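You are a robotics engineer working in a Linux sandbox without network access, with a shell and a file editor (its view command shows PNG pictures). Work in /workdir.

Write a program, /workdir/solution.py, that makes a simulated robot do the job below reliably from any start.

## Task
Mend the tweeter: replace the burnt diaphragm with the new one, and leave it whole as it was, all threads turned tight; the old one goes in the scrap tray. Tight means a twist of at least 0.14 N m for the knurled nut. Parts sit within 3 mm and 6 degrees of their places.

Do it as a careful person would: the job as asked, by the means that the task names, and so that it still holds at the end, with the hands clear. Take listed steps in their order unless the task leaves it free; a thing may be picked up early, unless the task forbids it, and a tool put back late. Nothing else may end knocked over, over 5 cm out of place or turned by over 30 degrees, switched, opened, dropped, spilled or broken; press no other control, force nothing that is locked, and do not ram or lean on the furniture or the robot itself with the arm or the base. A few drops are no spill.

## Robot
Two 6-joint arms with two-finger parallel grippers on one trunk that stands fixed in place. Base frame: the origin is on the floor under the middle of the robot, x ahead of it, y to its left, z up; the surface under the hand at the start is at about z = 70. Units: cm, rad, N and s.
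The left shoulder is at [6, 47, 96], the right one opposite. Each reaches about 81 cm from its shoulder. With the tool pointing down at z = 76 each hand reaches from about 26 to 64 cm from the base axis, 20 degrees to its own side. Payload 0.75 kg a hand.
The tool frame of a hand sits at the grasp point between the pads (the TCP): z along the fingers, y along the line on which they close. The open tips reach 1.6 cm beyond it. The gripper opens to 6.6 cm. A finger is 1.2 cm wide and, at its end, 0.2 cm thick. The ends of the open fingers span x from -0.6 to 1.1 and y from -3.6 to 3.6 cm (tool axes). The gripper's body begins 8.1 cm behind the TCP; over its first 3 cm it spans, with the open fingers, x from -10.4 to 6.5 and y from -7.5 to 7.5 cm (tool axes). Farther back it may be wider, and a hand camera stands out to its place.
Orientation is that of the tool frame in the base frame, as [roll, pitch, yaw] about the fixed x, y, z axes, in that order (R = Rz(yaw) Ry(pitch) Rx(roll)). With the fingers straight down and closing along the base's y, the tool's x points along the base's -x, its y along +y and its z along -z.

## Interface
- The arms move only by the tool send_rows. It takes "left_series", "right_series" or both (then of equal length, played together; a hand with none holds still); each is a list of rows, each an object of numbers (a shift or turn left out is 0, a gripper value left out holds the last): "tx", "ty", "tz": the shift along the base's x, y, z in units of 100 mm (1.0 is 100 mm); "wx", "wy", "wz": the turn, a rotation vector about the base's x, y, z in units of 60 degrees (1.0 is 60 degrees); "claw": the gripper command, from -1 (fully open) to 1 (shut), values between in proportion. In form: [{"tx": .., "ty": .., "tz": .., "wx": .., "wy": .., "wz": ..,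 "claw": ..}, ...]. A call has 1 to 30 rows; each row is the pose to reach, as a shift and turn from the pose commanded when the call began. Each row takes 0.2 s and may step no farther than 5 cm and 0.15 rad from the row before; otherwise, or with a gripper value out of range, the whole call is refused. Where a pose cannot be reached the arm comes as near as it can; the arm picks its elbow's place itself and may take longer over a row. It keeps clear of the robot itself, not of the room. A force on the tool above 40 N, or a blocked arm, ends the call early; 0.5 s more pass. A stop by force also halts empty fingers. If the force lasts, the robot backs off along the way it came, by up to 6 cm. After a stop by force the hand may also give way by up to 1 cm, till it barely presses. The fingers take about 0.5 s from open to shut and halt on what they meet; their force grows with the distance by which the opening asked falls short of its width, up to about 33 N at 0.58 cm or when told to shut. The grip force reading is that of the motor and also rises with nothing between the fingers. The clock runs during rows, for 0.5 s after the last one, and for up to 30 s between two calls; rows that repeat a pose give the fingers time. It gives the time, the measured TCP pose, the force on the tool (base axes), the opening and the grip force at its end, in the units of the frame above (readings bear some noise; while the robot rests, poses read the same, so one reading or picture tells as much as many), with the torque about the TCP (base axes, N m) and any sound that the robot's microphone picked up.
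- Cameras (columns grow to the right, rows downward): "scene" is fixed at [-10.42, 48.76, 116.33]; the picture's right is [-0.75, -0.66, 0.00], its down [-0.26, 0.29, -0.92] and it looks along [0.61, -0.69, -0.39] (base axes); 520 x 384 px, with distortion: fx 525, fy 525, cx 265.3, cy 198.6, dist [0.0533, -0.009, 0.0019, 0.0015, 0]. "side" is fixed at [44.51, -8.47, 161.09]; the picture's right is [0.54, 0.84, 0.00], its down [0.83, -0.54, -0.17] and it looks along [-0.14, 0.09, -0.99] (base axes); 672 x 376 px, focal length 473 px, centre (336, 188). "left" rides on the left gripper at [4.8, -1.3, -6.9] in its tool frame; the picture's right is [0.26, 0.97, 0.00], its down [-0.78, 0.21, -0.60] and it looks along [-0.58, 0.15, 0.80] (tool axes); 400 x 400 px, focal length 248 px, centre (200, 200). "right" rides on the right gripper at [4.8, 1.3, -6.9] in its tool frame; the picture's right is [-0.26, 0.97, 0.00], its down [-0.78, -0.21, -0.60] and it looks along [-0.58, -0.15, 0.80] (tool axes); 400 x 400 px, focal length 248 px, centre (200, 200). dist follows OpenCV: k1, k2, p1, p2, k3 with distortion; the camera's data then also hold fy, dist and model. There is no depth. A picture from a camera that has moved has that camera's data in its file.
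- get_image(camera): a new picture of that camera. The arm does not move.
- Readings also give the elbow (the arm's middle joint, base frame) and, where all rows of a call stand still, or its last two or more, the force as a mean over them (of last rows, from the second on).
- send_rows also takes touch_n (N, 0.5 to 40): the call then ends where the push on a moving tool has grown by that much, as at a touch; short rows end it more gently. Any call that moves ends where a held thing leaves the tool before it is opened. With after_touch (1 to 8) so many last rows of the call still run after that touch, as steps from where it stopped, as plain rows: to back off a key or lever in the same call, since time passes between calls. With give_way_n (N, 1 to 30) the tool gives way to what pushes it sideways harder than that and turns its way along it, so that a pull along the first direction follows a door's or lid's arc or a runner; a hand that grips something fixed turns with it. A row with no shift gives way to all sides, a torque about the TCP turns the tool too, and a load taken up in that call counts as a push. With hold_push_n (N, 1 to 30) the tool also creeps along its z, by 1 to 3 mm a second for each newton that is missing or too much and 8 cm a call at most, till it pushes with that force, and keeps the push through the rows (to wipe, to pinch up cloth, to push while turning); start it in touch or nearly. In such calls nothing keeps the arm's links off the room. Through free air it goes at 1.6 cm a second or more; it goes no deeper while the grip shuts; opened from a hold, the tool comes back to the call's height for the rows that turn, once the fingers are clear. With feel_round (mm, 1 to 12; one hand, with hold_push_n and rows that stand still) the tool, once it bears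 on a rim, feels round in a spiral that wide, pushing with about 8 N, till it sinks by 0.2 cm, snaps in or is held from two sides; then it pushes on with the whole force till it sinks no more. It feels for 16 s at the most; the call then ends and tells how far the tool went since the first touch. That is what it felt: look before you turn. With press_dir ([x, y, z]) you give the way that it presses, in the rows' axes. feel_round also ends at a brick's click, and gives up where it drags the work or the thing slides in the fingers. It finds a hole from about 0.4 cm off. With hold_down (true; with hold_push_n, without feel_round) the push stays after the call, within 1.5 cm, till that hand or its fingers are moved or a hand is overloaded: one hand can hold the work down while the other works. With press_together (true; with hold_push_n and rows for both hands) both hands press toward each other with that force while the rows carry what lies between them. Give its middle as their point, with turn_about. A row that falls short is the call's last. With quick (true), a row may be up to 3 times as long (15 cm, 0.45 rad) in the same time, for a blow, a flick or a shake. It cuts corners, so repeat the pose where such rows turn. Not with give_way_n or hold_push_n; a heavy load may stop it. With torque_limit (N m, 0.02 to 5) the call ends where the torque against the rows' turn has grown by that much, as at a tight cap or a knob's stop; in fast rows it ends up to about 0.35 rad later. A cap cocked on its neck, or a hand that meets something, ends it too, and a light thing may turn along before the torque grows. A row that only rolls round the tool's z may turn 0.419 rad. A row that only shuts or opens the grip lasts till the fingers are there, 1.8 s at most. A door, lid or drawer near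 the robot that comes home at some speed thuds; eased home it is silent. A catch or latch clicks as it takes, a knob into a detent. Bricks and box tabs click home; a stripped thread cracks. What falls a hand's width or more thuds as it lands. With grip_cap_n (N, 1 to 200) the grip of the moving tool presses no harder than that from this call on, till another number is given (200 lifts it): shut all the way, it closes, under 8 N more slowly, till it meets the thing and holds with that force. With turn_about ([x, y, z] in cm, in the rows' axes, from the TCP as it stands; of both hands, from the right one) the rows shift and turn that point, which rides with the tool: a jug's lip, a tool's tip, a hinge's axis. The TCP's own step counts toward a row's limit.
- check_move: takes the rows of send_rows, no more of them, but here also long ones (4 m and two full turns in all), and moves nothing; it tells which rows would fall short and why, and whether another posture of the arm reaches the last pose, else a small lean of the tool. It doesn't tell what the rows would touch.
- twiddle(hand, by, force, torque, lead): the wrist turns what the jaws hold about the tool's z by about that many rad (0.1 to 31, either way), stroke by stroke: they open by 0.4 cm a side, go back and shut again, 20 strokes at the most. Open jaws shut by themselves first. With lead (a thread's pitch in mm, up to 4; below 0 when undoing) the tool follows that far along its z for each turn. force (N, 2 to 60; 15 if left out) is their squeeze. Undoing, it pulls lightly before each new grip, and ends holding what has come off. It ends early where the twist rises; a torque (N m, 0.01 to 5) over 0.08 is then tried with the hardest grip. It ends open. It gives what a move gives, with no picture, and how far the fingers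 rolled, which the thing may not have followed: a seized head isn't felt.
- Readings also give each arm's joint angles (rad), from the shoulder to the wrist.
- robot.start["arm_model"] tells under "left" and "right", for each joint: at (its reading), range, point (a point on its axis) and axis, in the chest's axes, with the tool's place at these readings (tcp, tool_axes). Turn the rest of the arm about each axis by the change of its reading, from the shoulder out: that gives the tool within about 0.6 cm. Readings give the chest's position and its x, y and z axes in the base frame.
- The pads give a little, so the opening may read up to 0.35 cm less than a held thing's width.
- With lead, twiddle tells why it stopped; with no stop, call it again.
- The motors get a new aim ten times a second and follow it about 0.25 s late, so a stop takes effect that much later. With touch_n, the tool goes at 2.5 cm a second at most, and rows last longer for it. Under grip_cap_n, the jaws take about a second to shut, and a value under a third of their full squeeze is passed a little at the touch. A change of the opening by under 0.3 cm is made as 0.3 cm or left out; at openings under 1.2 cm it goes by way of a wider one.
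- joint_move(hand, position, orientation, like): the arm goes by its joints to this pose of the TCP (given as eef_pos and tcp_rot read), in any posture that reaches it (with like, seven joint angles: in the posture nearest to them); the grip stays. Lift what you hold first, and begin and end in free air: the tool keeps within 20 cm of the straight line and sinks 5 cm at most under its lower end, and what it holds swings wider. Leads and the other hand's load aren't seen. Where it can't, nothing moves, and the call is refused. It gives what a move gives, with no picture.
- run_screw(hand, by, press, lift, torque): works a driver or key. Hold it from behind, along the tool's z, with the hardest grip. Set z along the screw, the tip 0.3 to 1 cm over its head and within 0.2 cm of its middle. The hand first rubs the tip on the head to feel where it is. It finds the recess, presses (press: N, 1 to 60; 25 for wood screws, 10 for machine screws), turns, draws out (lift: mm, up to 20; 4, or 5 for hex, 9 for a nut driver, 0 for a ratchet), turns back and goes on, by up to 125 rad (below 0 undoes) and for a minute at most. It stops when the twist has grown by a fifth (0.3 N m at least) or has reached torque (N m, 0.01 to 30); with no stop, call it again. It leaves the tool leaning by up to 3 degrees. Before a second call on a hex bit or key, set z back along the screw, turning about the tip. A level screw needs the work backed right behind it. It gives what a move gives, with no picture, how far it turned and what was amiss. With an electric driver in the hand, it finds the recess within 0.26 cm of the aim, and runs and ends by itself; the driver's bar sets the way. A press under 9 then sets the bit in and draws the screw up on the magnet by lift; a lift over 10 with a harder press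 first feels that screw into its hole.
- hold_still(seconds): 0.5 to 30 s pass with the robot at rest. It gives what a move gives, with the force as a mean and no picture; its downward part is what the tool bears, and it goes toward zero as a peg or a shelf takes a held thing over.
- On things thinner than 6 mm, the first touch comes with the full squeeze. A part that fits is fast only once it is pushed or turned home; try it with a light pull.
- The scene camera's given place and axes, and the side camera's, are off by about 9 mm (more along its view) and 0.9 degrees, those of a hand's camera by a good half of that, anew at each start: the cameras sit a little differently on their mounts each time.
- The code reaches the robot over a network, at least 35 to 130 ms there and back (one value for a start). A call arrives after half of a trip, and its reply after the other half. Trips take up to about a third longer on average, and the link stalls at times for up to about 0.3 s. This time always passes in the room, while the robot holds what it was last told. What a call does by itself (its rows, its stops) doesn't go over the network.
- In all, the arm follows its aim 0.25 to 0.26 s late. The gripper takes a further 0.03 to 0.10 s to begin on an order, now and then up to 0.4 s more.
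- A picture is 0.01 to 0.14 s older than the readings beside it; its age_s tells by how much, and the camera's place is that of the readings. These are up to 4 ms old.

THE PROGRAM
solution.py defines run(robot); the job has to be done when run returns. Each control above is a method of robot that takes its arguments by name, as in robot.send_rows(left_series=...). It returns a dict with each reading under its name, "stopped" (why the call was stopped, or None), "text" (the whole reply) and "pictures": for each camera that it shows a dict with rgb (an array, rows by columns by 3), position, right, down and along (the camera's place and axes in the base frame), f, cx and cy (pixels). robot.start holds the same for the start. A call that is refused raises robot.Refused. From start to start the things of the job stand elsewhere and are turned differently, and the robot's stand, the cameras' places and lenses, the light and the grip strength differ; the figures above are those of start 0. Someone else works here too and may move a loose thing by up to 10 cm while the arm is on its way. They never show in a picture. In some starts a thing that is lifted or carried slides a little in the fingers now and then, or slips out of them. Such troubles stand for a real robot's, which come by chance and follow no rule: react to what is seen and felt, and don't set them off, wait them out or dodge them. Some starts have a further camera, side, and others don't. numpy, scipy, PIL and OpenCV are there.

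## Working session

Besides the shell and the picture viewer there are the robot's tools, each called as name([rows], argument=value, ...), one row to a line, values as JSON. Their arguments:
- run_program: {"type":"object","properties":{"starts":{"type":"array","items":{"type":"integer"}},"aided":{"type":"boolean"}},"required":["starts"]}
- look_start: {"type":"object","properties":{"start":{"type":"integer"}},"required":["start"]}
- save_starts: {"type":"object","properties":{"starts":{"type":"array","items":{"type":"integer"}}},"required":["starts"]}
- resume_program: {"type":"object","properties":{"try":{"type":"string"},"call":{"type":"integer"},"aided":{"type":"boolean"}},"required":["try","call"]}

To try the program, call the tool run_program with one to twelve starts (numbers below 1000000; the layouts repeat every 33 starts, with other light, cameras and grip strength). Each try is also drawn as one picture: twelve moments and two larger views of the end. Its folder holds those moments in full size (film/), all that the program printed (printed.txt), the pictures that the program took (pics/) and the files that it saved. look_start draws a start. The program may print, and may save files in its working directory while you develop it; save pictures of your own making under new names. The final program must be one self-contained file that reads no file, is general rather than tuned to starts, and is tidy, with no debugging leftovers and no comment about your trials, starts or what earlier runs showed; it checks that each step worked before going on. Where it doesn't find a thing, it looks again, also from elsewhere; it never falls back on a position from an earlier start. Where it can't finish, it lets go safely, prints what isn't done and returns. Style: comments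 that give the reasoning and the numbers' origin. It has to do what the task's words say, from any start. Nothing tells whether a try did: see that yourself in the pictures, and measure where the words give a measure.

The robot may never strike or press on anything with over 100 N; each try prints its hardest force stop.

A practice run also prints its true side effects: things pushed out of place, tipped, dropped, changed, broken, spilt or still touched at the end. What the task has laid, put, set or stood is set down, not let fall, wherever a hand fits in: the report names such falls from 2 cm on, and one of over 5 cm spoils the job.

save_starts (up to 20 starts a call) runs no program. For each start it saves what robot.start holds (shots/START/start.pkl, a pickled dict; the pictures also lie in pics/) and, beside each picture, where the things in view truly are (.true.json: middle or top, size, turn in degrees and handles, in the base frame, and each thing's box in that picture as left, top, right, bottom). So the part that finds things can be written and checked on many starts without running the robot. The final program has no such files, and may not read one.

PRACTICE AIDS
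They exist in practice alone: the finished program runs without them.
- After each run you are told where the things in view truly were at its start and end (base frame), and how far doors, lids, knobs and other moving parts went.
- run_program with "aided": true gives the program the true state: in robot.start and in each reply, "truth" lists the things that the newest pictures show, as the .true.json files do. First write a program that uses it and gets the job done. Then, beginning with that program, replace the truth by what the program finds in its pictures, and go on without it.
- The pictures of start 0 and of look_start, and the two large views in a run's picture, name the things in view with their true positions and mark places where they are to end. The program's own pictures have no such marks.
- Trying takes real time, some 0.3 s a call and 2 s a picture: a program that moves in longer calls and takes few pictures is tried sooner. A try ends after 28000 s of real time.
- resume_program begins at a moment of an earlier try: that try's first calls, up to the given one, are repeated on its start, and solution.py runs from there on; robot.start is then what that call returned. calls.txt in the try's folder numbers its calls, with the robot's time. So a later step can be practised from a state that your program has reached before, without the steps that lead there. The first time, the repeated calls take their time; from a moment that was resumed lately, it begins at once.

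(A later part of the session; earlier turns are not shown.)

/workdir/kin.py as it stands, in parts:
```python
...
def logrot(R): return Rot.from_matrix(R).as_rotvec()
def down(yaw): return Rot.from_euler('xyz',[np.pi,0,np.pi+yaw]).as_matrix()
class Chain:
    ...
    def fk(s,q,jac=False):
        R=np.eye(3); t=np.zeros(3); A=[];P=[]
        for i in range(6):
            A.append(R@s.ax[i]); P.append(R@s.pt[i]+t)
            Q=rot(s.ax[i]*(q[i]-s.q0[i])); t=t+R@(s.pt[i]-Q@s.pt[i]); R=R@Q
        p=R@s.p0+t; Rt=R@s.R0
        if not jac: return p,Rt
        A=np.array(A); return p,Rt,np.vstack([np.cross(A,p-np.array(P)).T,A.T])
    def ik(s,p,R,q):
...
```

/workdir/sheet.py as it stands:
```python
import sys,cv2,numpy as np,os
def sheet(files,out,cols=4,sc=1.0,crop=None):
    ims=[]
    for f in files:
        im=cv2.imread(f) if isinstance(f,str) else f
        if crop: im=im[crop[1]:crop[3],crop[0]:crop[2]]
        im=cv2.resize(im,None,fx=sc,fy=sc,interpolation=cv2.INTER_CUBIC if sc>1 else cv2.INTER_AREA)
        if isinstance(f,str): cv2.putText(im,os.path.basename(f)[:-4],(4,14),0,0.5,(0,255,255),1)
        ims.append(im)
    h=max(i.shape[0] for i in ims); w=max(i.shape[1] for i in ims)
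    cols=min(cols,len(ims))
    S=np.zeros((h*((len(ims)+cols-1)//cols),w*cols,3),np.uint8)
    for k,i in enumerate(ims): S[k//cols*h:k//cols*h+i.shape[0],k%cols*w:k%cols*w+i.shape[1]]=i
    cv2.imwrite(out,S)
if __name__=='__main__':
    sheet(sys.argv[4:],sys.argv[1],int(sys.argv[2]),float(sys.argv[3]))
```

```bash
cd /workdir; cat > exp_base.py <<'E'
import pickle
LOG=[]
np.set_printoptions(precision=3,suppress=True,linewidth=200)
class Arm:
    def __init__(s,robot,name):
        s.r=robot; s.n=name; s.ch=Chain(robot.start,name); s.take(robot.start); s.cp=s.p.copy(); s.cR=s.R.copy(); s.cq=s.q.copy()
    def take(s,o):
        s.o=o; s.p=np.array(o[s.n+'_eef_pos']); s.R=Rot.from_euler('xyz',o[s.n+'_tcp_rot']).as_matrix()
        s.q=s.ch.ik(s.p,s.R,np.array(o[s.n+'_joint angles'])[s.ch.idx])[0]
    def go(s,p,R=None,claw=None,step=3.0,hold=0,tag='',**kw):
        R=s.cR if R is None else R
        d=np.array(p,float)-s.cp; w=logrot(R@s.cR.T)
        n=max(1,int(np.ceil(max(np.linalg.norm(d)/step,np.linalg.norm(w)/0.14))))
        rows=[]
        for i in list(range(1,n+1))+[n]*hold:
            a=d*i/n/10; b=w*i/n/(np.pi/3)
            row=dict(tx=a[0],ty=a[1],tz=a[2],wx=b[0],wy=b[1],wz=b[2])
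            if claw is not None: row['claw']=claw
            rows.append({k:float(v) for k,v in row.items()})
        o=s.r.send_rows(**{s.n+'_series':rows},**kw)
        s.cp=np.array(p,float); s.cR=R; s.take(o); s.cq=s.ch.ik(s.cp,s.cR,s.q)[0]
        o.pop('truth',None)
        LOG.append(dict(kind='move',tag=tag,side=s.n,cq=s.cq.copy(),q=s.q.copy(),o=o))
        print(s.n[0],tag,'t',o['time'],'p',s.p,'lag mrad',np.round(1000*(s.cq-s.q)).astype(int),'F',o[s.n+'_wrist_force'],o['stopped'])
        return o
    def goq(s,q,**kw): return s.go(*s.ch.fk(q),**kw)
    def pic(s,tag):
        o=s.r.get_image(camera=s.n)
        LOG.append(dict(kind='pic',tag=tag,side=s.n,pic=o['pictures'][s.n],q=s.q.copy(),cq=s.cq.copy(),o=s.o)); return o
E
cat > exp2.py <<'E'
def run(robot):
    T={t['name']:t for t in robot.start['truth']}
    c=np.array(T['driver magnet']['centre']); c[2]=0
    R=Arm(robot,'right'); L=Arm(robot,'left')
    L.go([30,28,98],hold=1)
    for A,sg in ((R,1),(L,-1)):
        A.go(c+[0,0,92],down(0),hold=1); A.pic('far')
        A.go(c+[0,0,84],down(sg*np.pi/2),hold=1); A.pic('start')
        q0=A.cq.copy()
        for j in range(6):
            stepq={0:.004,1:.008,2:.008,3:.008,4:.008,5:.008}[j]
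            seq=list(range(1,7))+list(range(5,-7,-1))+list(range(-5,1))
            if j==1: seq=list(range(-1,-11,-1))+list(range(-9,2))+[0]
            for i,k in enumerate(seq):
                q=q0.copy(); q[j]+=stepq*k
                A.goq(q,tag=f'j{j}_{k}')
                if A is R and i%2==1: A.pic(f'j{j}_{k}')
        for yaw in (1.57,1.0,0.5,0,-0.5,-1.0,-1.5):
            A.go(c+[0,0,85],down(sg*yaw),hold=1); A.pic('roll')
        A.go(c+[-8,-sg*8,80+4],down(0),hold=1)
        for cl in (-1,-0.5,0,0.35,0.7,1,-1):
            A.go(A.cp,claw=cl,hold=3); A.pic('claw')
        A.go([30,-sg*28,98],down(0),hold=1)
    pickle.dump((robot.start,LOG),open('log.pkl','wb'))
E
cat kin.py exp_base.py exp2.py > solution.py
```

```text
(no output)
```

run_program(starts=[13], aided=true)

```text
start 13: the program ran to its end; ended at 327 s after 424 calls; force stops 0; side effects: none; picture: runs/004_start13/film.png
truly, at the start (base frame, cm): new diaphragm middle [37.8, -21.6, 72.0], turned 17.0 degrees; black back cover middle [38.5, -2.0, 76.0], turned -90.0 degrees; knurled nut middle [38.5, 1.0, 77.5], turned -90.0 degrees; knurled nut middle [38.5, -5.0, 77.5], turned -90.0 degrees; burnt diaphragm middle [38.5, -2.0, 75.2], turned -90.0 degrees; scrap top [39.5, 13.0, 71.6], turned -90.0 degrees; scrap tray middle [39.5, 13.0, 72.6], turned -90.0 degrees; driver magnet middle [38.5, -2.0, 74.6], turned -90.0 degrees; tweeter leaflet middle [56.0, -2.0, 84.5], turned -90.0 degrees; small yellow t-shirt middle [36.2, -42.1, 72.6], its own corners (two of the hem, then the upper outer ends) [[38.0, -42.9, 70.1], [34.6, -37.1, 70.1], [32.4, -33.4, 70.5], [42.8, -49.4, 70.1]], the middle of its top edge [36.1, -30.6, 70.1], 24% lying open; service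 board middle [46.0, -2.0, 71.0], turned -90.0 degrees; paint brush middle [61.0, -38.0, 70.8], turned 5.0 degrees
truly, at the end (base frame, cm): new diaphragm middle [37.8, -21.6, 72.0], turned 17.0 degrees; black back cover middle [38.5, -2.0, 76.0], turned -90.0 degrees; knurled nut middle [38.5, 1.0, 77.5], turned -90.0 degrees; knurled nut middle [38.5, -5.0, 77.5], turned -90.0 degrees; burnt diaphragm middle [38.5, -2.0, 75.2], turned -90.0 degrees; scrap top [39.5, 13.0, 71.6], turned -90.0 degrees; small yellow t-shirt middle [36.2, -42.1, 72.6], its own corners (two of the hem, then the upper outer ends) [[38.0, -42.9, 70.1], [34.6, -37.1, 70.1], [32.4, -33.4, 70.5], [42.8, -49.4, 70.1]], the middle of its top edge [36.1, -30.6, 70.1], 24% lying open; scrap tray middle [39.5, 13.0, 72.6], turned -90.0 degrees; driver magnet middle [38.5, -2.0, 74.6], turned -90.0 degrees; tweeter leaflet middle [56.0, -2.0, 84.5], turned -90.0 degrees; service board middle [46.0, -2.0, 71.0], turned -90.0 degrees; paint brush middle [61.0, -38.0, 70.8], turned 5.0 degrees
 -2   1] F [4.6, -7.4, -0.3] None
l j5_-3 t 289.0 p [38.16 -1.53 82.89] lag mrad [  6  -9 -19 -19  -2   2] F [4.3, -6.5, -0.4] None
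l j5_-4 t 289.8 p [38.16 -1.53 82.89] lag mrad [  7 -12 -13 -21  -6   2] F [4.0, -6.2, -0.4] None
l j5_-5 t 290.6 p [38.15 -1.52 82.88] lag mrad [  6 -11 -17 -20  -4   3] F [4.7, -7.0, 0.0] None
l j5_-6 t 291.5 p [38.15 -1.52 82.89] lag mrad [  6 -11 -16 -19  -5   5] F [1.6, -3.4, -0.3] None
l j5_-5 t 292.3 p [38.15 -1.52 82.89] lag mrad [  6 -11 -16 -20  -5   7] F [5.3, -6.6, 0.7] None
l j5_-4 t 293.2 p [38.16 -1.5  82.95] lag mrad [  7  -9 -17 -20  -5  11] F [-6.6, 9.2, -1.3] None
l j5_-3 t 294.0 p [38.17 -1.51 82.98] lag mrad [  7 -10 -15 -20  -7  14] F [2.0, -2.9, -1.0] None
l j5_-2 t 294.9 p [38.18 -1.51 83.  ] lag mrad [  6  -8 -18 -19  -4  13] F [-4.6, 6.4, -2.5] None
l j5_-1 t 295.7 p [38.19 -1.53 83.02] lag mrad [  6 -10 -14 -19  -6  13] F [-4.4, 6.7, -1.3] None
l j5_0 t 296.5 p [38.19 -1.54 83.03] lag mrad [  7 -11 -12 -20  -8  13] F [6.8, -9.4, 0.7] None
l  t 297.6 p [38.08 -1.39 83.47] lag mrad [  6 -14 -24 -19  -2  10] F [-5.7, 7.1, -3.4] None
l  t 299.8 p [38.04 -1.36 82.81] lag mrad [  7 -13 -48 -21  22  11] F [10.5, -16.1, -0.9] None
l  t 301.5 p [38.15 -1.3  82.84] lag mrad [  6 -10 -54 -12  27   6] F [3.3, -4.6, -1.5] None
l  t 303.3 p [38.17 -1.41 82.84] lag mrad [  0 -14 -45   1  24   2] F [5.7, -8.5, -1.2] None
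l  t 305.1 p [38.21 -1.29 82.88] lag mrad [ -1  -4 -64  10  36  -2] F [1.4, -0.5, -1.9] None
l  t 306.9 p [38.35 -1.41 83.89] lag mrad [ -3  -6 -25  18   2  -6] F [-2.2, 4.6, -2.2] None
l  t 308.6 p [38.43 -1.6  84.83] lag mrad [ -5  -7   8  22 -23  -1] F [-8.3, 14.8, -1.8] None
l  t 311.8 p [30.39  6.63 82.93] lag mrad [  2 -16 -13   8   2 -13] F [6.0, -8.2, -1.1] None
l  t 313.2 p [30.37  6.64 82.93] lag mrad [  1 -15 -14   8   2 -13] F [4.8, -8.2, -1.3] None
l  t 315.0 p [30.34  6.65 82.94] lag mrad [  1 -13 -17   7   5  -9] F [4.7, -7.7, -1.7] None
l  t 316.8 p [30.33  6.66 82.95] lag mrad [  1 -12 -18   7   5  -6] F [4.7, -7.0, -1.7] None
l  t 318.6 p [30.31  6.67 82.96] lag mrad [  1 -12 -18   7   6  -6] F [4.6, -8.3, -2.4] None
l  t 320.3 p [30.29  6.67 82.98] lag mrad [  1 -11 -19   7   5  -6] F [2.9, -4.2, -2.0] None
l  t 322.3 p [30.28  6.66 83.02] lag mrad [  0 -10 -19   9   6  -8] F [3.0, -3.6, -2.3] None
l  t 324.3 p [30.27  6.67 83.04] lag mrad [  0  -8 -22   8   8  -7] F [3.8, -6.4, -0.9] None
l  t 327.1 p [30.01 27.93 98.41] lag mrad [ -3   3  11   2 -13  -5] F [5.7, -4.4, 0.3] None
```

```bash
cd /workdir; python3 -c "import matplotlib; print(matplotlib.__version__)"; grep '^r j' runs/004_start13/printed.txt | awk '{ $3="";$4=""; print}' | sed 's/F.*//; s/p \[.*\] lag mrad//' | paste - - - - | cut -c1-200
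```

```text
r j0_1    [ 10 3 4 -20 -11 11] 	r j0_2    [ 11 2 5 -21 -13 12] 	r j0_3    [ 10 2 3 -20 -10 11] 	r j0_4    [ 11 2 3 -21 -11 13] 
r j0_5    [ 11 2 2 -21 -10 12] 	r j0_6    [ 11 1 3 -21 -12 13] 	r j0_5    [ 7 1 2 -21 -12 12] 	r j0_4    [ 5 -1 1 -21 -11 13] 
r j0_3    [ 4 -2 2 -21 -10 13] 	r j0_2    [ 4 -1 0 -20 -11 15] 	r j0_1    [ 2 -1 -2 -18 -7 12] 	r j0_0    [ 3 -3 1 -18 -11 12] 
r j0_-1    [ 3 -3 1 -17 -10 13] 	r j0_-2    [ 3 -5 4 -16 -13 13] 	r j0_-3    [ 6 -4 1 -23 -10 14] 	r j0_-4    [ 4 -3 0 -19 -10 12] 
r j0_-5    [ 3 -4 1 -19 -10 12] 	r j0_-6    [ 2 -5 1 -18 -11 11] 	r j0_-5    [ 6 -5 1 -18 -11 9] 	r j0_-4    [ 9 -5 0 -19 -9 13] 
r j0_-3    [ 9 -4 -1 -17 -7 8] 	r j0_-2    [ 8 -6 2 -16 -10 8] 	r j0_-1    [ 8 -5 1 -15 -9 7] 	r j0_0    [ 12 -6 3 -23 -13 12] 
r j1_-1    [ 11 -12 0 -23 -15 14] 	r j1_-2    [ 8 -21 2 -19 -17 11] 	r j1_-3    [ 8 -28 1 -18 -14 10] 	r j1_-4    [ 8 -35 0 -19 -12 10] 
r j1_-5    [ 8 -36 2 -19 -13 10] 	r j1_-6    [ 7 -33 -2 -19 -11 10] 	r j1_-7    [ 8 -37 -4 -19 -14 10] 	r j1_-8    [ 8 -36 -6 -18 -9 11] 
r j1_-9    [ 7 -44 -1 -18 -14 10] 	r j1_-10    [ 8 -45 0 -22 -16 11] 	r j1_-9    [ 8 -35 -4 -21 -5 10] 	r j1_-8    [ 7 -26 -4 -19 -6 10] 
r j1_-7    [ 8 -20 3 -19 -15 11] 	r j1_-6    [ 8 -10 1 -20 -9 11] 	r j1_-5    [ 8 -2 -1 -20 -8 11] 	r j1_-4    [ 8 6 0 -20 -8 12] 
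r j1_-3    [ 8 1 2 -18 -14 10] 	r j1_-2    [ 8 8 1 -18 -10 10] 	r j1_-1    [ 8 6 0 -18 -8 10] 	r j1_0    [ 7 7 0 -18 -10 10] 
r j1_1    [ 7 7 1 -18 -11 11] 	r j1_0    [ 8 -2 -2 -19 -13 10] 	r j2_1    [ 8 -1 3 -19 -10 10] 	r j2_2    [ 7 -2 3 -17 -8 9] 
r j2_3    [ 8 -1 3 -24 -6 10] 	r j2_4    [ 8 0 0 -19 -7 10] 	r j2_5    [ 7 -1 -3 -21 -6 11] 	r j2_6    [ 8 0 0 -20 -7 10] 
r j2_5    [ 8 -1 -4 -19 -12 11] 	r j2_4    [ 8 -1 -10 -18 -9 10] 	r j2_3    [ 8 -3 -6 -19 -10 10] 	r j2_2    [ 7 -2 -8 -19 -10 11] 
r j2_1    [ 8 -4 -2 -19 -15 11] 	r j2_0    [ 8 -4 -2 -19 -18 10] 	r j2_-1    [ 8 -5 -5 -20 -17 11] 	r j2_-2    [ 8 -5 5 -20 -19 11] 
r j2_-3    [ 7 -5 -4 -19 -14 10] 	r j2_-4    [ 7 -6 -2 -20 -15 11] 	r j2_-5    [ 7 -9 9 -19 -24 10] 	r j2_-6    [ 7 -8 11 -19 -23 8] 
r j2_-5    [ 7 -7 5 -20 -9 11] 	r j2_-4    [ 7 -8 11 -19 -16 10] 	r j2_-3    [ 7 -6 4 -19 -12 10] 	r j2_-2    [ 8 -7 11 -20 -12 11] 
r j2_-1    [ 7 -6 4 -17 -6 9] 	r j2_0    [ 7 -5 -2 -18 -4 10] 	r j3_1    [ 7 -6 -1 -17 -8 10] 	r j3_2    [ 7 -7 2 -16 -15 10] 
r j3_3    [ 8 -6 -3 -18 -6 11] 	r j3_4    [ 7 -6 -5 -15 -9 11] 	r j3_5    [ 8 -7 -2 -18 -12 12] 	r j3_6    [ 8 -8 1 -12 -14 13] 
r j3_5    [ 8 -8 1 -20 -15 13] 	r j3_4    [ 8 -7 -1 -22 -10 13] 	r j3_3    [ 8 -6 -4 -21 -7 12] 	r j3_2    [ 7 -8 1 -22 -14 14] 
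r j3_1    [ 8 -6 -4 -22 -8 14] 	r j3_0    [ 8 -6 -4 -23 -6 13] 	r j3_-1    [ 8 -7 -3 -23 -6 13] 	r j3_-2    [ 7 -6 -4 -22 -9 13] 
r j3_-3    [ 7 -7 -4 -22 -8 13] 	r j3_-4    [ 8 -7 -4 -25 -8 14] 	r j3_-5    [ 8 -7 -2 -23 -10 15] 	r j3_-6    [ 8 -8 0 -23 -9 16] 
r j3_-5    [ 8 -9 0 -17 -11 15] 	r j3_-4    [ 8 -8 -1 -18 -10 11] 	r j3_-3    [ 8 -8 -2 -19 -7 12] 	r j3_-2    [ 8 -9 2 -16 -16 11] 
r j3_-1    [ 7 -7 1 -18 -19 11] 	r j3_0    [ 7 -9 5 -19 -20 11] 	r j4_1    [ 7 -9 5 -18 -14 11] 	r j4_2    [ 7 -8 2 -17 -10 13] 
r j4_3    [ 8 -9 4 -18 -6 13] 	r j4_4    [ 7 -9 3 -17 -5 12] 	r j4_5    [ 7 -8 0 -18 -3 13] 	r j4_6    [ 7 -8 -1 -17 -3 12] 
r j4_5    [ 7 -8 -1 -18 -10 12] 	r j4_4    [ 7 -9 1 -18 -19 12] 	r j4_3    [ 7 -9 1 -17 -9 12] 	r j4_2    [ 7 -9 1 -17 -17 12] 
r j4_1    [ 8 -9 1 -19 -21 14] 	r j4_0    [ 8 -8 0 -19 -13 12] 	r j4_-1    [ 7 -10 8 -17 -24 11] 	r j4_-2    [ 7 -9 6 -18 -20 11] 
r j4_-3    [ 7 -10 7 -19 -21 12] 	r j4_-4    [ 7 -10 7 -17 -18 11] 	r j4_-5    [ 7 -9 5 -19 -14 12] 	r j4_-6    [ 7 -10 3 -19 -15 11] 
r j4_-5    [ 7 -10 3 -16 -9 13] 	r j4_-4    [ 7 -9 0 -16 -8 13] 	r j4_-3    [ 7 -9 -1 -16 -11 13] 	r j4_-2    [ 7 -9 -1 -17 -5 13] 
r j4_-1    [ 7 -11 -5 -18 -11 14] 	r j4_0    [ 7 -10 -6 -20 -2 12] 	r j5_1    [ 7 -10 -5 -21 -5 17] 	r j5_2    [ 7 -10 -4 -22 -7 23] 
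r j5_3    [ 8 -8 -7 -17 -4 12] 	r j5_4    [ 7 -9 -5 -18 -9 16] 	r j5_5    [ 7 -11 2 -19 -11 17] 	r j5_6    [ 7 -10 -2 -22 -8 21] 
r j5_5    [ 7 -10 -2 -22 -8 13] 	r j5_4    [ 7 -9 -7 -22 -2 8] 	r j5_3    [ 7 -11 4 -20 -17 7] 	r j5_2    [ 7 -9 0 -19 -10 1] 
r j5_1    [ 7 -9 0 -22 -10 10] 	r j5_0    [ 7 -9 2 -20 -16 7] 	r j5_-1    [ 7 -9 3 -21 -11 4] 	r j5_-2    [ 7 -11 4 -21 -12 12] 
r j5_-3    [ 7 -11 4 -19 -13 6] 	r j5_-4    [ 7 -11 4 -22 -14 6] 	r j5_-5    [ 8 -9 -7 -23 -3 5] 	r j5_-6    [ 7 -10 3 -20 -13 2] 
r j5_-5    [ 7 -11 4 -21 -14 14] 	r j5_-4    [ 7 -11 4 -23 -13 19] 	r j5_-3    [ 8 -12 7 -21 -20 13] 	r j5_-2    [ 8 -11 3 -23 -12 20] 
r j5_-1    [ 8 -11 2 -21 -13 12] 	r j5_0    [ 8 -9 -9 -23 -2 19] 		Traceback (most recent call last):
  File "<string>", line 1, in <module>
    import matplotlib; print(matplotlib.__version__)
    ^^^^^^^^^^^^^^^^^
ModuleNotFoundError: No module named 'matplotlib'
```

```bash
cd /workdir; python3 -c "
from kin import *
import pickle
st,L=pickle.load(open('runs/004_start13/log.pkl','rb'))
np.set_printoptions(precision=3,suppress=True,linewidth=200)
ch=Chain(st,'right')
k=0
for e in L:
    if e['kind']=='move' and e['side']=='right' and e['tag'][:2] in('j1','j2','j4'):
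        o=e['o']; q=np.array(o['right_joint angles'])[ch.idx]
        print(e['tag'].ljust(7),np.round(1000*q).astype(int),np.round(1000*(e['cq']-q)).astype(int),np.round(1000*(e['q']-q)).astype(int),o['right_eef_pos'],o['right_elbow'],o['right_wrist_force'])
"
```

```text
j1_-1   [ 935  853  970   23 1339 -639] [ 10 -13   2 -23 -17  13] [ 0 -1  1  0 -1 -1] [38.41, -2.36, 83.79] [21.78, -25.72, 111.2] [-0.1, -0.9, 0.2]
j1_-2   [ 937  853  970   17 1339 -637] [  8 -21   2 -17 -17  11] [0 0 0 2 0 0] [38.38, -2.33, 83.79] [21.7, -25.6, 111.21] [0.6, 0.0, -0.5]
j1_-3   [ 937  853  969   17 1337 -637] [  8 -29   3 -17 -15  11] [ 0 -1  2  1 -1  1] [38.39, -2.31, 83.8] [21.7, -25.6, 111.21] [-0.2, -1.4, -2.1]
j1_-4   [ 937  853  970   19 1337 -637] [  8 -37   2 -19 -15  11] [ 0 -1  2  0 -3  0] [38.38, -2.28, 83.8] [21.7, -25.6, 111.31] [5.2, 7.4, -1.7]
j1_-5   [ 937  845  972   19 1333 -637] [  8 -37   0 -19 -11  11] [ 1  0 -2  0  2  0] [38.45, -2.17, 84.25] [21.6, -25.71, 111.5] [8.7, 10.4, -0.8]
j1_-6   [ 937  833  974   19 1333 -637] [  8 -33  -2 -19 -11  11] [ 1  0  0 -1  0  1] [38.48, -2.12, 84.78] [21.5, -25.9, 111.79] [8.1, 10.6, -0.9]
j1_-7   [ 937  829  976   19 1335 -637] [  8 -37  -4 -19 -13  11] [ 0  0 -1 -1  1  1] [38.48, -2.17, 84.94] [21.5, -25.9, 111.89] [7.0, 7.9, -1.2]
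j1_-8   [ 937  820  974   17 1335 -637] [  8 -36  -2 -17 -13  11] [ 1  0  4  1 -4  0] [38.54, -2.06, 85.4] [21.4, -26.01, 112.09] [4.9, 7.3, -0.9]
j1_-9   [ 937  820  974   17 1337 -637] [  8 -44  -2 -17 -15  11] [ 1  0 -1  1 -1  0] [38.55, -2.03, 85.53] [21.4, -26.01, 112.09] [-0.2, -0.6, -4.6]
j1_-10  [ 937  815  970   21 1339 -637] [  8 -47   2 -21 -17  11] [ 1 -1  2  1 -1  0] [38.53, -1.94, 85.93] [21.29, -26.11, 112.31] [-0.7, -1.1, -2.8]
j1_-9   [ 937  812  974   21 1328 -637] [  8 -36  -2 -21  -6  11] [ 1 -1  2 -1 -1  1] [38.64, -1.84, 85.96] [21.3, -26.2, 112.31] [5.0, 8.0, -1.1]
j1_-8   [ 937  812  974   19 1330 -637] [  8 -28  -2 -19  -8  11] [ 1 -2  2 -1 -2  0] [38.64, -1.88, 85.99] [21.3, -26.2, 112.31] [2.3, 2.8, -1.2]
j1_-7   [ 937  812  970   19 1335 -637] [  8 -20   2 -19 -13  11] [ 0  0 -1  0  2  0] [38.67, -1.89, 86.11] [21.3, -26.2, 112.31] [-5.0, -6.5, -1.7]
j1_-6   [ 937  812  970   21 1332 -637] [  8 -12   2 -21 -10  11] [ 1 -1  1 -1 -1  0] [38.68, -1.82, 86.12] [21.3, -26.2, 112.31] [-3.1, -4.9, -0.2]
j1_-5   [ 937  810  972   19 1330 -637] [  8  -2   0 -19  -8  11] [ 0  0  1  1  0 -1] [38.69, -1.85, 86.11] [21.3, -26.19, 112.4] [2.9, 5.2, 2.5]
j1_-4   [ 937  812  972   19 1330 -637] [  8   4   0 -19  -8  11] [ 0 -2  0  1  0 -1] [38.7, -1.85, 86.1] [21.3, -26.19, 112.4] [0.6, 0.8, 2.7]
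j1_-3   [ 937  822  970   17 1337 -637] [  8   2   2 -17 -15  11] [ 1  1  0  1 -1  1] [38.59, -1.99, 85.44] [21.39, -25.99, 111.99] [-4.3, -5.8, 0.4]
j1_-2   [ 937  824  972   17 1330 -637] [  8   8   0 -17  -8  11] [ 1  0 -1  1  2  1] [38.61, -1.97, 85.34] [21.39, -25.99, 111.99] [1.2, 2.9, 2.8]
j1_-1   [ 937  834  972   17 1330 -637] [  8   6   0 -17  -8  11] [1 0 0 1 0 1] [38.57, -2.05, 84.78] [21.5, -25.89, 111.81] [-1.0, -1.8, 1.1]
j1_0    [ 937  841  972   17 1330 -637] [  8   7   0 -17  -8  11] [1 0 0 0 2 1] [38.47, -2.12, 84.41] [21.6, -25.8, 111.6] [0.7, 0.9, 2.8]
j1_1    [ 937  848  974   17 1330 -637] [  8   8  -2 -17  -8  11] [ 1  1 -3  0  3  0] [38.43, -2.21, 83.96] [21.6, -25.69, 111.41] [-1.1, -0.9, 1.9]
j1_0    [ 937  850  974   17 1333 -637] [  8  -2  -2 -17 -11  11] [ 1  0 -1  2  2  1] [38.36, -2.29, 83.85] [21.69, -25.71, 111.32] [-4.6, -6.5, -0.1]
j2_1    [ 937  850  977   17 1332 -637] [  8  -2   3 -17 -10  11] [ 1 -1  0  2  0  0] [38.34, -2.32, 83.79] [21.6, -25.7, 111.3] [2.0, 2.7, 1.8]
j2_2    [ 937  850  988   17 1328 -637] [  8  -2   0 -17  -6  11] [ 1  1 -3  0  2  2] [38.22, -2.48, 83.49] [21.6, -25.7, 111.3] [2.7, 2.6, 1.9]
j2_3    [ 937  848  993   23 1328 -635] [  8   0   3 -23  -6   9] [ 1  1  0  1  0 -1] [38.05, -2.56, 83.33] [21.6, -25.7, 111.42] [-0.4, 0.3, 0.5]
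j2_4    [ 937  848 1004   19 1328 -637] [  8   0   0 -19  -6  11] [1 1 0 0 1 1] [37.92, -2.87, 83.06] [21.6, -25.7, 111.42] [-0.1, -0.3, 1.0]
j2_5    [ 937  848 1016   19 1326 -637] [  8   0  -4 -19  -4  11] [ 1  1 -1  2  2  0] [37.72, -3.07, 82.74] [21.6, -25.7, 111.42] [-0.7, 1.3, 0.4]
j2_6    [ 937  848 1019   19 1328 -637] [  8   0   1 -19  -6  11] [0 1 1 1 1 0] [37.66, -3.23, 82.62] [21.6, -25.7, 111.42] [-1.6, -1.0, 0.5]
j2_5    [ 937  850 1016   17 1333 -637] [  8  -2  -4 -17 -11  11] [ 1 -1  0  2  1  0] [37.67, -3.23, 82.71] [21.69, -25.69, 111.3] [-7.0, -9.2, -0.2]
j2_4    [ 937  850 1014   19 1332 -637] [  8  -2 -10 -19 -10  11] [ 1 -1  0 -1  0  0] [37.73, -3.15, 82.75] [21.69, -25.69, 111.3] [-1.8, -1.8, 0.1]
j2_3    [ 937  850 1004   19 1332 -637] [  8  -2  -8 -19 -10  11] [ 0  1 -2  0  1  1] [37.92, -2.91, 82.99] [21.69, -25.69, 111.3] [-7.0, -8.6, 1.4]
j2_2    [ 937  852  995   19 1333 -637] [  8  -4  -7 -19 -11  11] [ 1 -1  1 -1 -1  0] [38.0, -2.76, 83.18] [21.72, -25.59, 111.3] [-5.4, -8.8, 1.5]
j2_1    [ 937  852  983   19 1337 -637] [  8  -4  -3 -19 -15  11] [ 0  0 -2  0  0 -1] [38.21, -2.54, 83.52] [21.72, -25.59, 111.3] [-6.2, -8.8, -0.3]
j2_0    [ 937  852  974   19 1339 -637] [  8  -4  -2 -19 -17  11] [1 1 0 0 1 1] [38.27, -2.42, 83.71] [21.72, -25.59, 111.3] [-6.8, -8.0, 0.2]
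j2_-1   [ 937  853  969   19 1339 -637] [  8  -5  -5 -19 -17  11] [0 0 0 1 0 0] [38.37, -2.28, 83.84] [21.7, -25.59, 111.18] [-7.1, -8.0, 0.6]
j2_-2   [ 937  853  949   19 1342 -637] [  8  -5   7 -19 -20  11] [ 0  0  2  1 -1  0] [38.62, -1.93, 84.34] [21.7, -25.59, 111.18] [-3.6, -6.1, 0.4]
j2_-3   [ 937  853  949   19 1337 -637] [  8  -5  -1 -19 -15  11] [ 1  0  3 -1 -1  0] [38.66, -1.85, 84.32] [21.7, -25.59, 111.18] [-4.5, -6.3, -0.3]
j2_-4   [ 937  855  942   19 1339 -637] [  8  -7  -2 -19 -17  11] [ 1  0  0  0 -2  0] [38.78, -1.67, 84.52] [21.7, -25.59, 111.18] [-6.6, -9.2, -0.3]
j2_-5   [ 937  855  927   19 1344 -637] [  8  -7   5 -19 -22  11] [ 1  2 -4  0  2  0] [38.96, -1.43, 84.92] [21.7, -25.59, 111.18] [-5.4, -6.6, 0.4]
j2_-6   [ 937  857  915   19 1344 -637] [  8  -9   9 -19 -22  11] [ 2  0 -2 -1  1  2] [39.1, -1.18, 85.27] [21.7, -25.59, 111.18] [-3.4, -6.0, -0.2]
j2_-5   [ 939  855  925   19 1333 -637] [  6  -7   7 -19 -11  11] [-1  0  2  1 -2  0] [39.08, -1.25, 84.95] [21.7, -25.59, 111.18] [-1.5, -1.8, 0.3]
j2_-4   [ 937  855  930   19 1337 -637] [  8  -7  10 -19 -15  11] [ 1  1 -1 -1  1  1] [38.96, -1.42, 84.81] [21.7, -25.59, 111.18] [-0.8, -1.5, 0.5]
j2_-3   [ 937  855  942   19 1335 -637] [  8  -7   6 -19 -13  11] [ 1 -1  1 -1 -1  1] [38.81, -1.66, 84.5] [21.7, -25.59, 111.18] [3.8, 5.6, 1.2]
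j2_-2   [ 937  855  946   19 1333 -637] [  8  -7  10 -19 -11  11] [ 1  1 -2  0  1 -1] [38.79, -1.69, 84.39] [21.7, -25.59, 111.18] [0.0, 0.7, 0.8]
j2_-1   [ 937  855  962   17 1328 -637] [  8  -7   2 -17  -6  11] [ 1  0 -2 -1  0  1] [38.64, -1.95, 83.98] [21.7, -25.59, 111.18] [-1.0, -0.8, 0.2]
j2_0    [ 937  853  972   17 1328 -637] [  8  -5   0 -17  -6  11] [ 1  0  2  1 -2  1] [38.43, -2.18, 83.68] [21.7, -25.59, 111.18] [1.8, 2.9, 0.7]
j4_1    [ 937  857  969   17 1342 -639] [  8  -9   3 -17 -12  13] [ 1  1 -2  0  2  2] [38.29, -2.36, 83.63] [21.7, -25.59, 111.18] [-3.6, -3.7, -0.1]
j4_2    [ 937  857  969   17 1349 -639] [  8  -9   3 -17 -11  13] [ 1 -1  1  0 -1  0] [38.23, -2.5, 83.63] [21.7, -25.59, 111.18] [-2.5, -2.8, -0.6]
j4_3    [ 937  857  970   17 1351 -639] [  8  -9   2 -17  -5  13] [ 1  0 -2  0  1 -1] [38.21, -2.53, 83.63] [21.7, -25.59, 111.18] [1.1, 1.6, 0.3]
j4_4    [ 937  857  970   17 1360 -639] [  8  -9   2 -17  -6  13] [ 1  0 -1  0 -1  0] [38.08, -2.66, 83.6] [21.69, -25.6, 111.08] [1.0, -0.7, 0.0]
j4_5    [ 937  857  970   17 1367 -639] [  8  -9   2 -17  -5  13] [ 1 -1  1  0 -2  0] [38.0, -2.79, 83.61] [21.69, -25.6, 111.08] [0.1, -0.1, 0.8]
j4_6    [ 937  857  970   17 1375 -639] [  8  -9   2 -17  -5  13] [ 1 -1  3  0 -2  1] [37.88, -2.95, 83.58] [21.69, -25.6, 111.08] [1.6, 2.1, -1.3]
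j4_5    [ 937  857  970   17 1374 -639] [  8  -9   2 -17 -12  13] [ 1 -1  2  0 -2  1] [37.89, -2.93, 83.58] [21.69, -25.6, 111.08] [0.8, 1.6, 0.4]
j4_4    [ 937  857  970   17 1374 -639] [  8  -9   2 -17 -20  13] [ 1  0  1  0 -1  1] [37.9, -2.92, 83.58] [21.69, -25.6, 111.08] [-3.8, -6.2, -0.1]
j4_3    [ 937  857  972   17 1354 -639] [  8  -9   0 -17  -8  13] [ 1  0 -1  0  1  0] [38.11, -2.63, 83.55] [21.69, -25.6, 111.08] [2.1, 4.1, 1.2]
j4_2    [ 937  857  970   17 1354 -639] [  8  -9   2 -17 -16  13] [1 0 0 0 1 0] [38.11, -2.62, 83.55] [21.69, -25.6, 111.08] [-3.0, -5.2, 0.8]
j4_1    [ 937  857  970   17 1353 -639] [  8  -9   2 -17 -23  13] [ 1  0  1  1 -2 -1] [38.16, -2.57, 83.54] [21.69, -25.6, 111.08] [-5.8, -9.0, -1.0]
j4_0    [ 937  857  970   17 1337 -639] [  8  -9   2 -17 -15  13] [ 1  0  2  1 -1  1] [38.33, -2.34, 83.54] [21.69, -25.6, 111.08] [-1.8, -1.4, 0.1]
j4_-1   [ 937  857  965   17 1337 -639] [  8  -9   7 -17 -23  13] [ 1  1 -2  0  1  2] [38.43, -2.2, 83.7] [21.69, -25.6, 111.08] [-2.1, -3.2, 0.2]
j4_-2   [ 937  857  965   17 1326 -639] [  8  -9   7 -17 -20  13] [1 0 0 0 0 2] [38.53, -2.03, 83.68] [21.69, -25.6, 111.08] [0.8, 0.8, 0.8]
j4_-3   [ 937  857  965   17 1319 -639] [  8  -9   7 -17 -21  13] [1 1 0 2 0 1] [38.62, -1.92, 83.67] [21.69, -25.6, 111.08] [1.2, 0.9, -0.5]
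j4_-4   [ 939  857  965   17 1307 -639] [  6  -9   7 -17 -17  13] [0 1 0 0 1 2] [38.74, -1.73, 83.66] [21.69, -25.6, 111.08] [2.5, 4.2, 1.4]
j4_-5   [ 939  857  967   19 1295 -639] [  6  -9   5 -19 -13  13] [-1  0  0 -1  1  1] [38.85, -1.59, 83.64] [21.69, -25.6, 111.08] [2.7, 5.3, 1.5]
j4_-6   [ 939  857  970   19 1288 -639] [  6  -9   2 -19 -14  13] [ 0  2 -1 -1  1  1] [38.87, -1.52, 83.52] [21.69, -25.6, 111.08] [1.6, 1.9, 0.3]
j4_-5   [ 939  857  970   16 1290 -639] [  6  -9   2 -16  -8  13] [ 0  1 -1  0  1  0] [38.89, -1.58, 83.52] [21.69, -25.6, 111.08] [-0.1, -0.2, 0.7]
j4_-4   [ 939  859  970   16 1300 -639] [  6 -11   2 -16 -10  13] [-1 -2  2  0 -2  0] [38.78, -1.75, 83.51] [21.69, -25.6, 111.08] [-3.1, -3.6, -0.3]
j4_-3   [ 939  859  970   16 1312 -639] [  6 -11   2 -16 -14  13] [ 0 -2  3  0 -3  0] [38.62, -1.93, 83.5] [21.69, -25.6, 111.08] [-3.1, -4.9, 0.0]
j4_-2   [ 939  857  970   16 1312 -639] [  6  -9   2 -16  -6  13] [-1  0  3  1 -1 -1] [38.6, -1.96, 83.49] [21.69, -25.6, 111.08] [3.2, 4.3, 0.6]
j4_-1   [ 939  859  977   17 1323 -639] [  6 -11  -5 -17  -9  13] [-1  0 -1  1  2 -1] [38.36, -2.28, 83.28] [21.69, -25.6, 111.08] [-5.3, -7.0, -2.1]
j4_0    [ 939  857  977   17 1325 -639] [  6  -9  -5 -17  -3  13] [-1  1  1  3 -1  0] [38.32, -2.28, 83.29] [21.69, -25.6, 111.08] [-2.1, -2.3, 0.2]
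```

```bash
cd /workdir; python3 -c "
import pickle,cv2,numpy as np
from sheet import sheet
st,L=pickle.load(open('runs/004_start13/log.pkl','rb'))
P=[e for e in L if e['kind']=='pic']
print(len(P),[(i,e['tag']) for i,e in enumerate(P) if e['tag'][0]!='j'])
sheet([np.ascontiguousarray(e['pic']['rgb'][:,:,::-1]) for e in P if e['tag'] in('roll',)][:6]+[np.ascontiguousarray(e['pic']['rgb'][:,:,::-1]) for e in P if e['tag'] in('claw',)][7:13],'v/a.png',4,1)
im=cv2.imread('runs/003_start4/pics/006_right.png')[0:200,110:340]
im=(255*(im/255.)**0.6).astype(np.uint8)
cv2.imwrite('v/b.png',cv2.resize(im,None,fx=6,fy=6,interpolation=cv2.INTER_CUBIC))
"
```

```text
103 [(0, 'far'), (1, 'start'), (73, 'roll'), (74, 'roll'), (75, 'roll'), (76, 'roll'), (77, 'roll'), (78, 'roll'), (79, 'roll'), (80, 'claw'), (81, 'claw'), (82, 'claw'), (83, 'claw'), (84, 'claw'), (85, 'claw'), (86, 'claw'), (87, 'far'), (88, 'start'), (89, 'roll'), (90, 'roll'), (91, 'roll'), (92, 'roll'), (93, 'roll'), (94, 'roll'), (95, 'roll'), (96, 'claw'), (97, 'claw'), (98, 'claw'), (99, 'claw'), (100, 'claw'), (101, 'claw'), (102, 'claw')]
```

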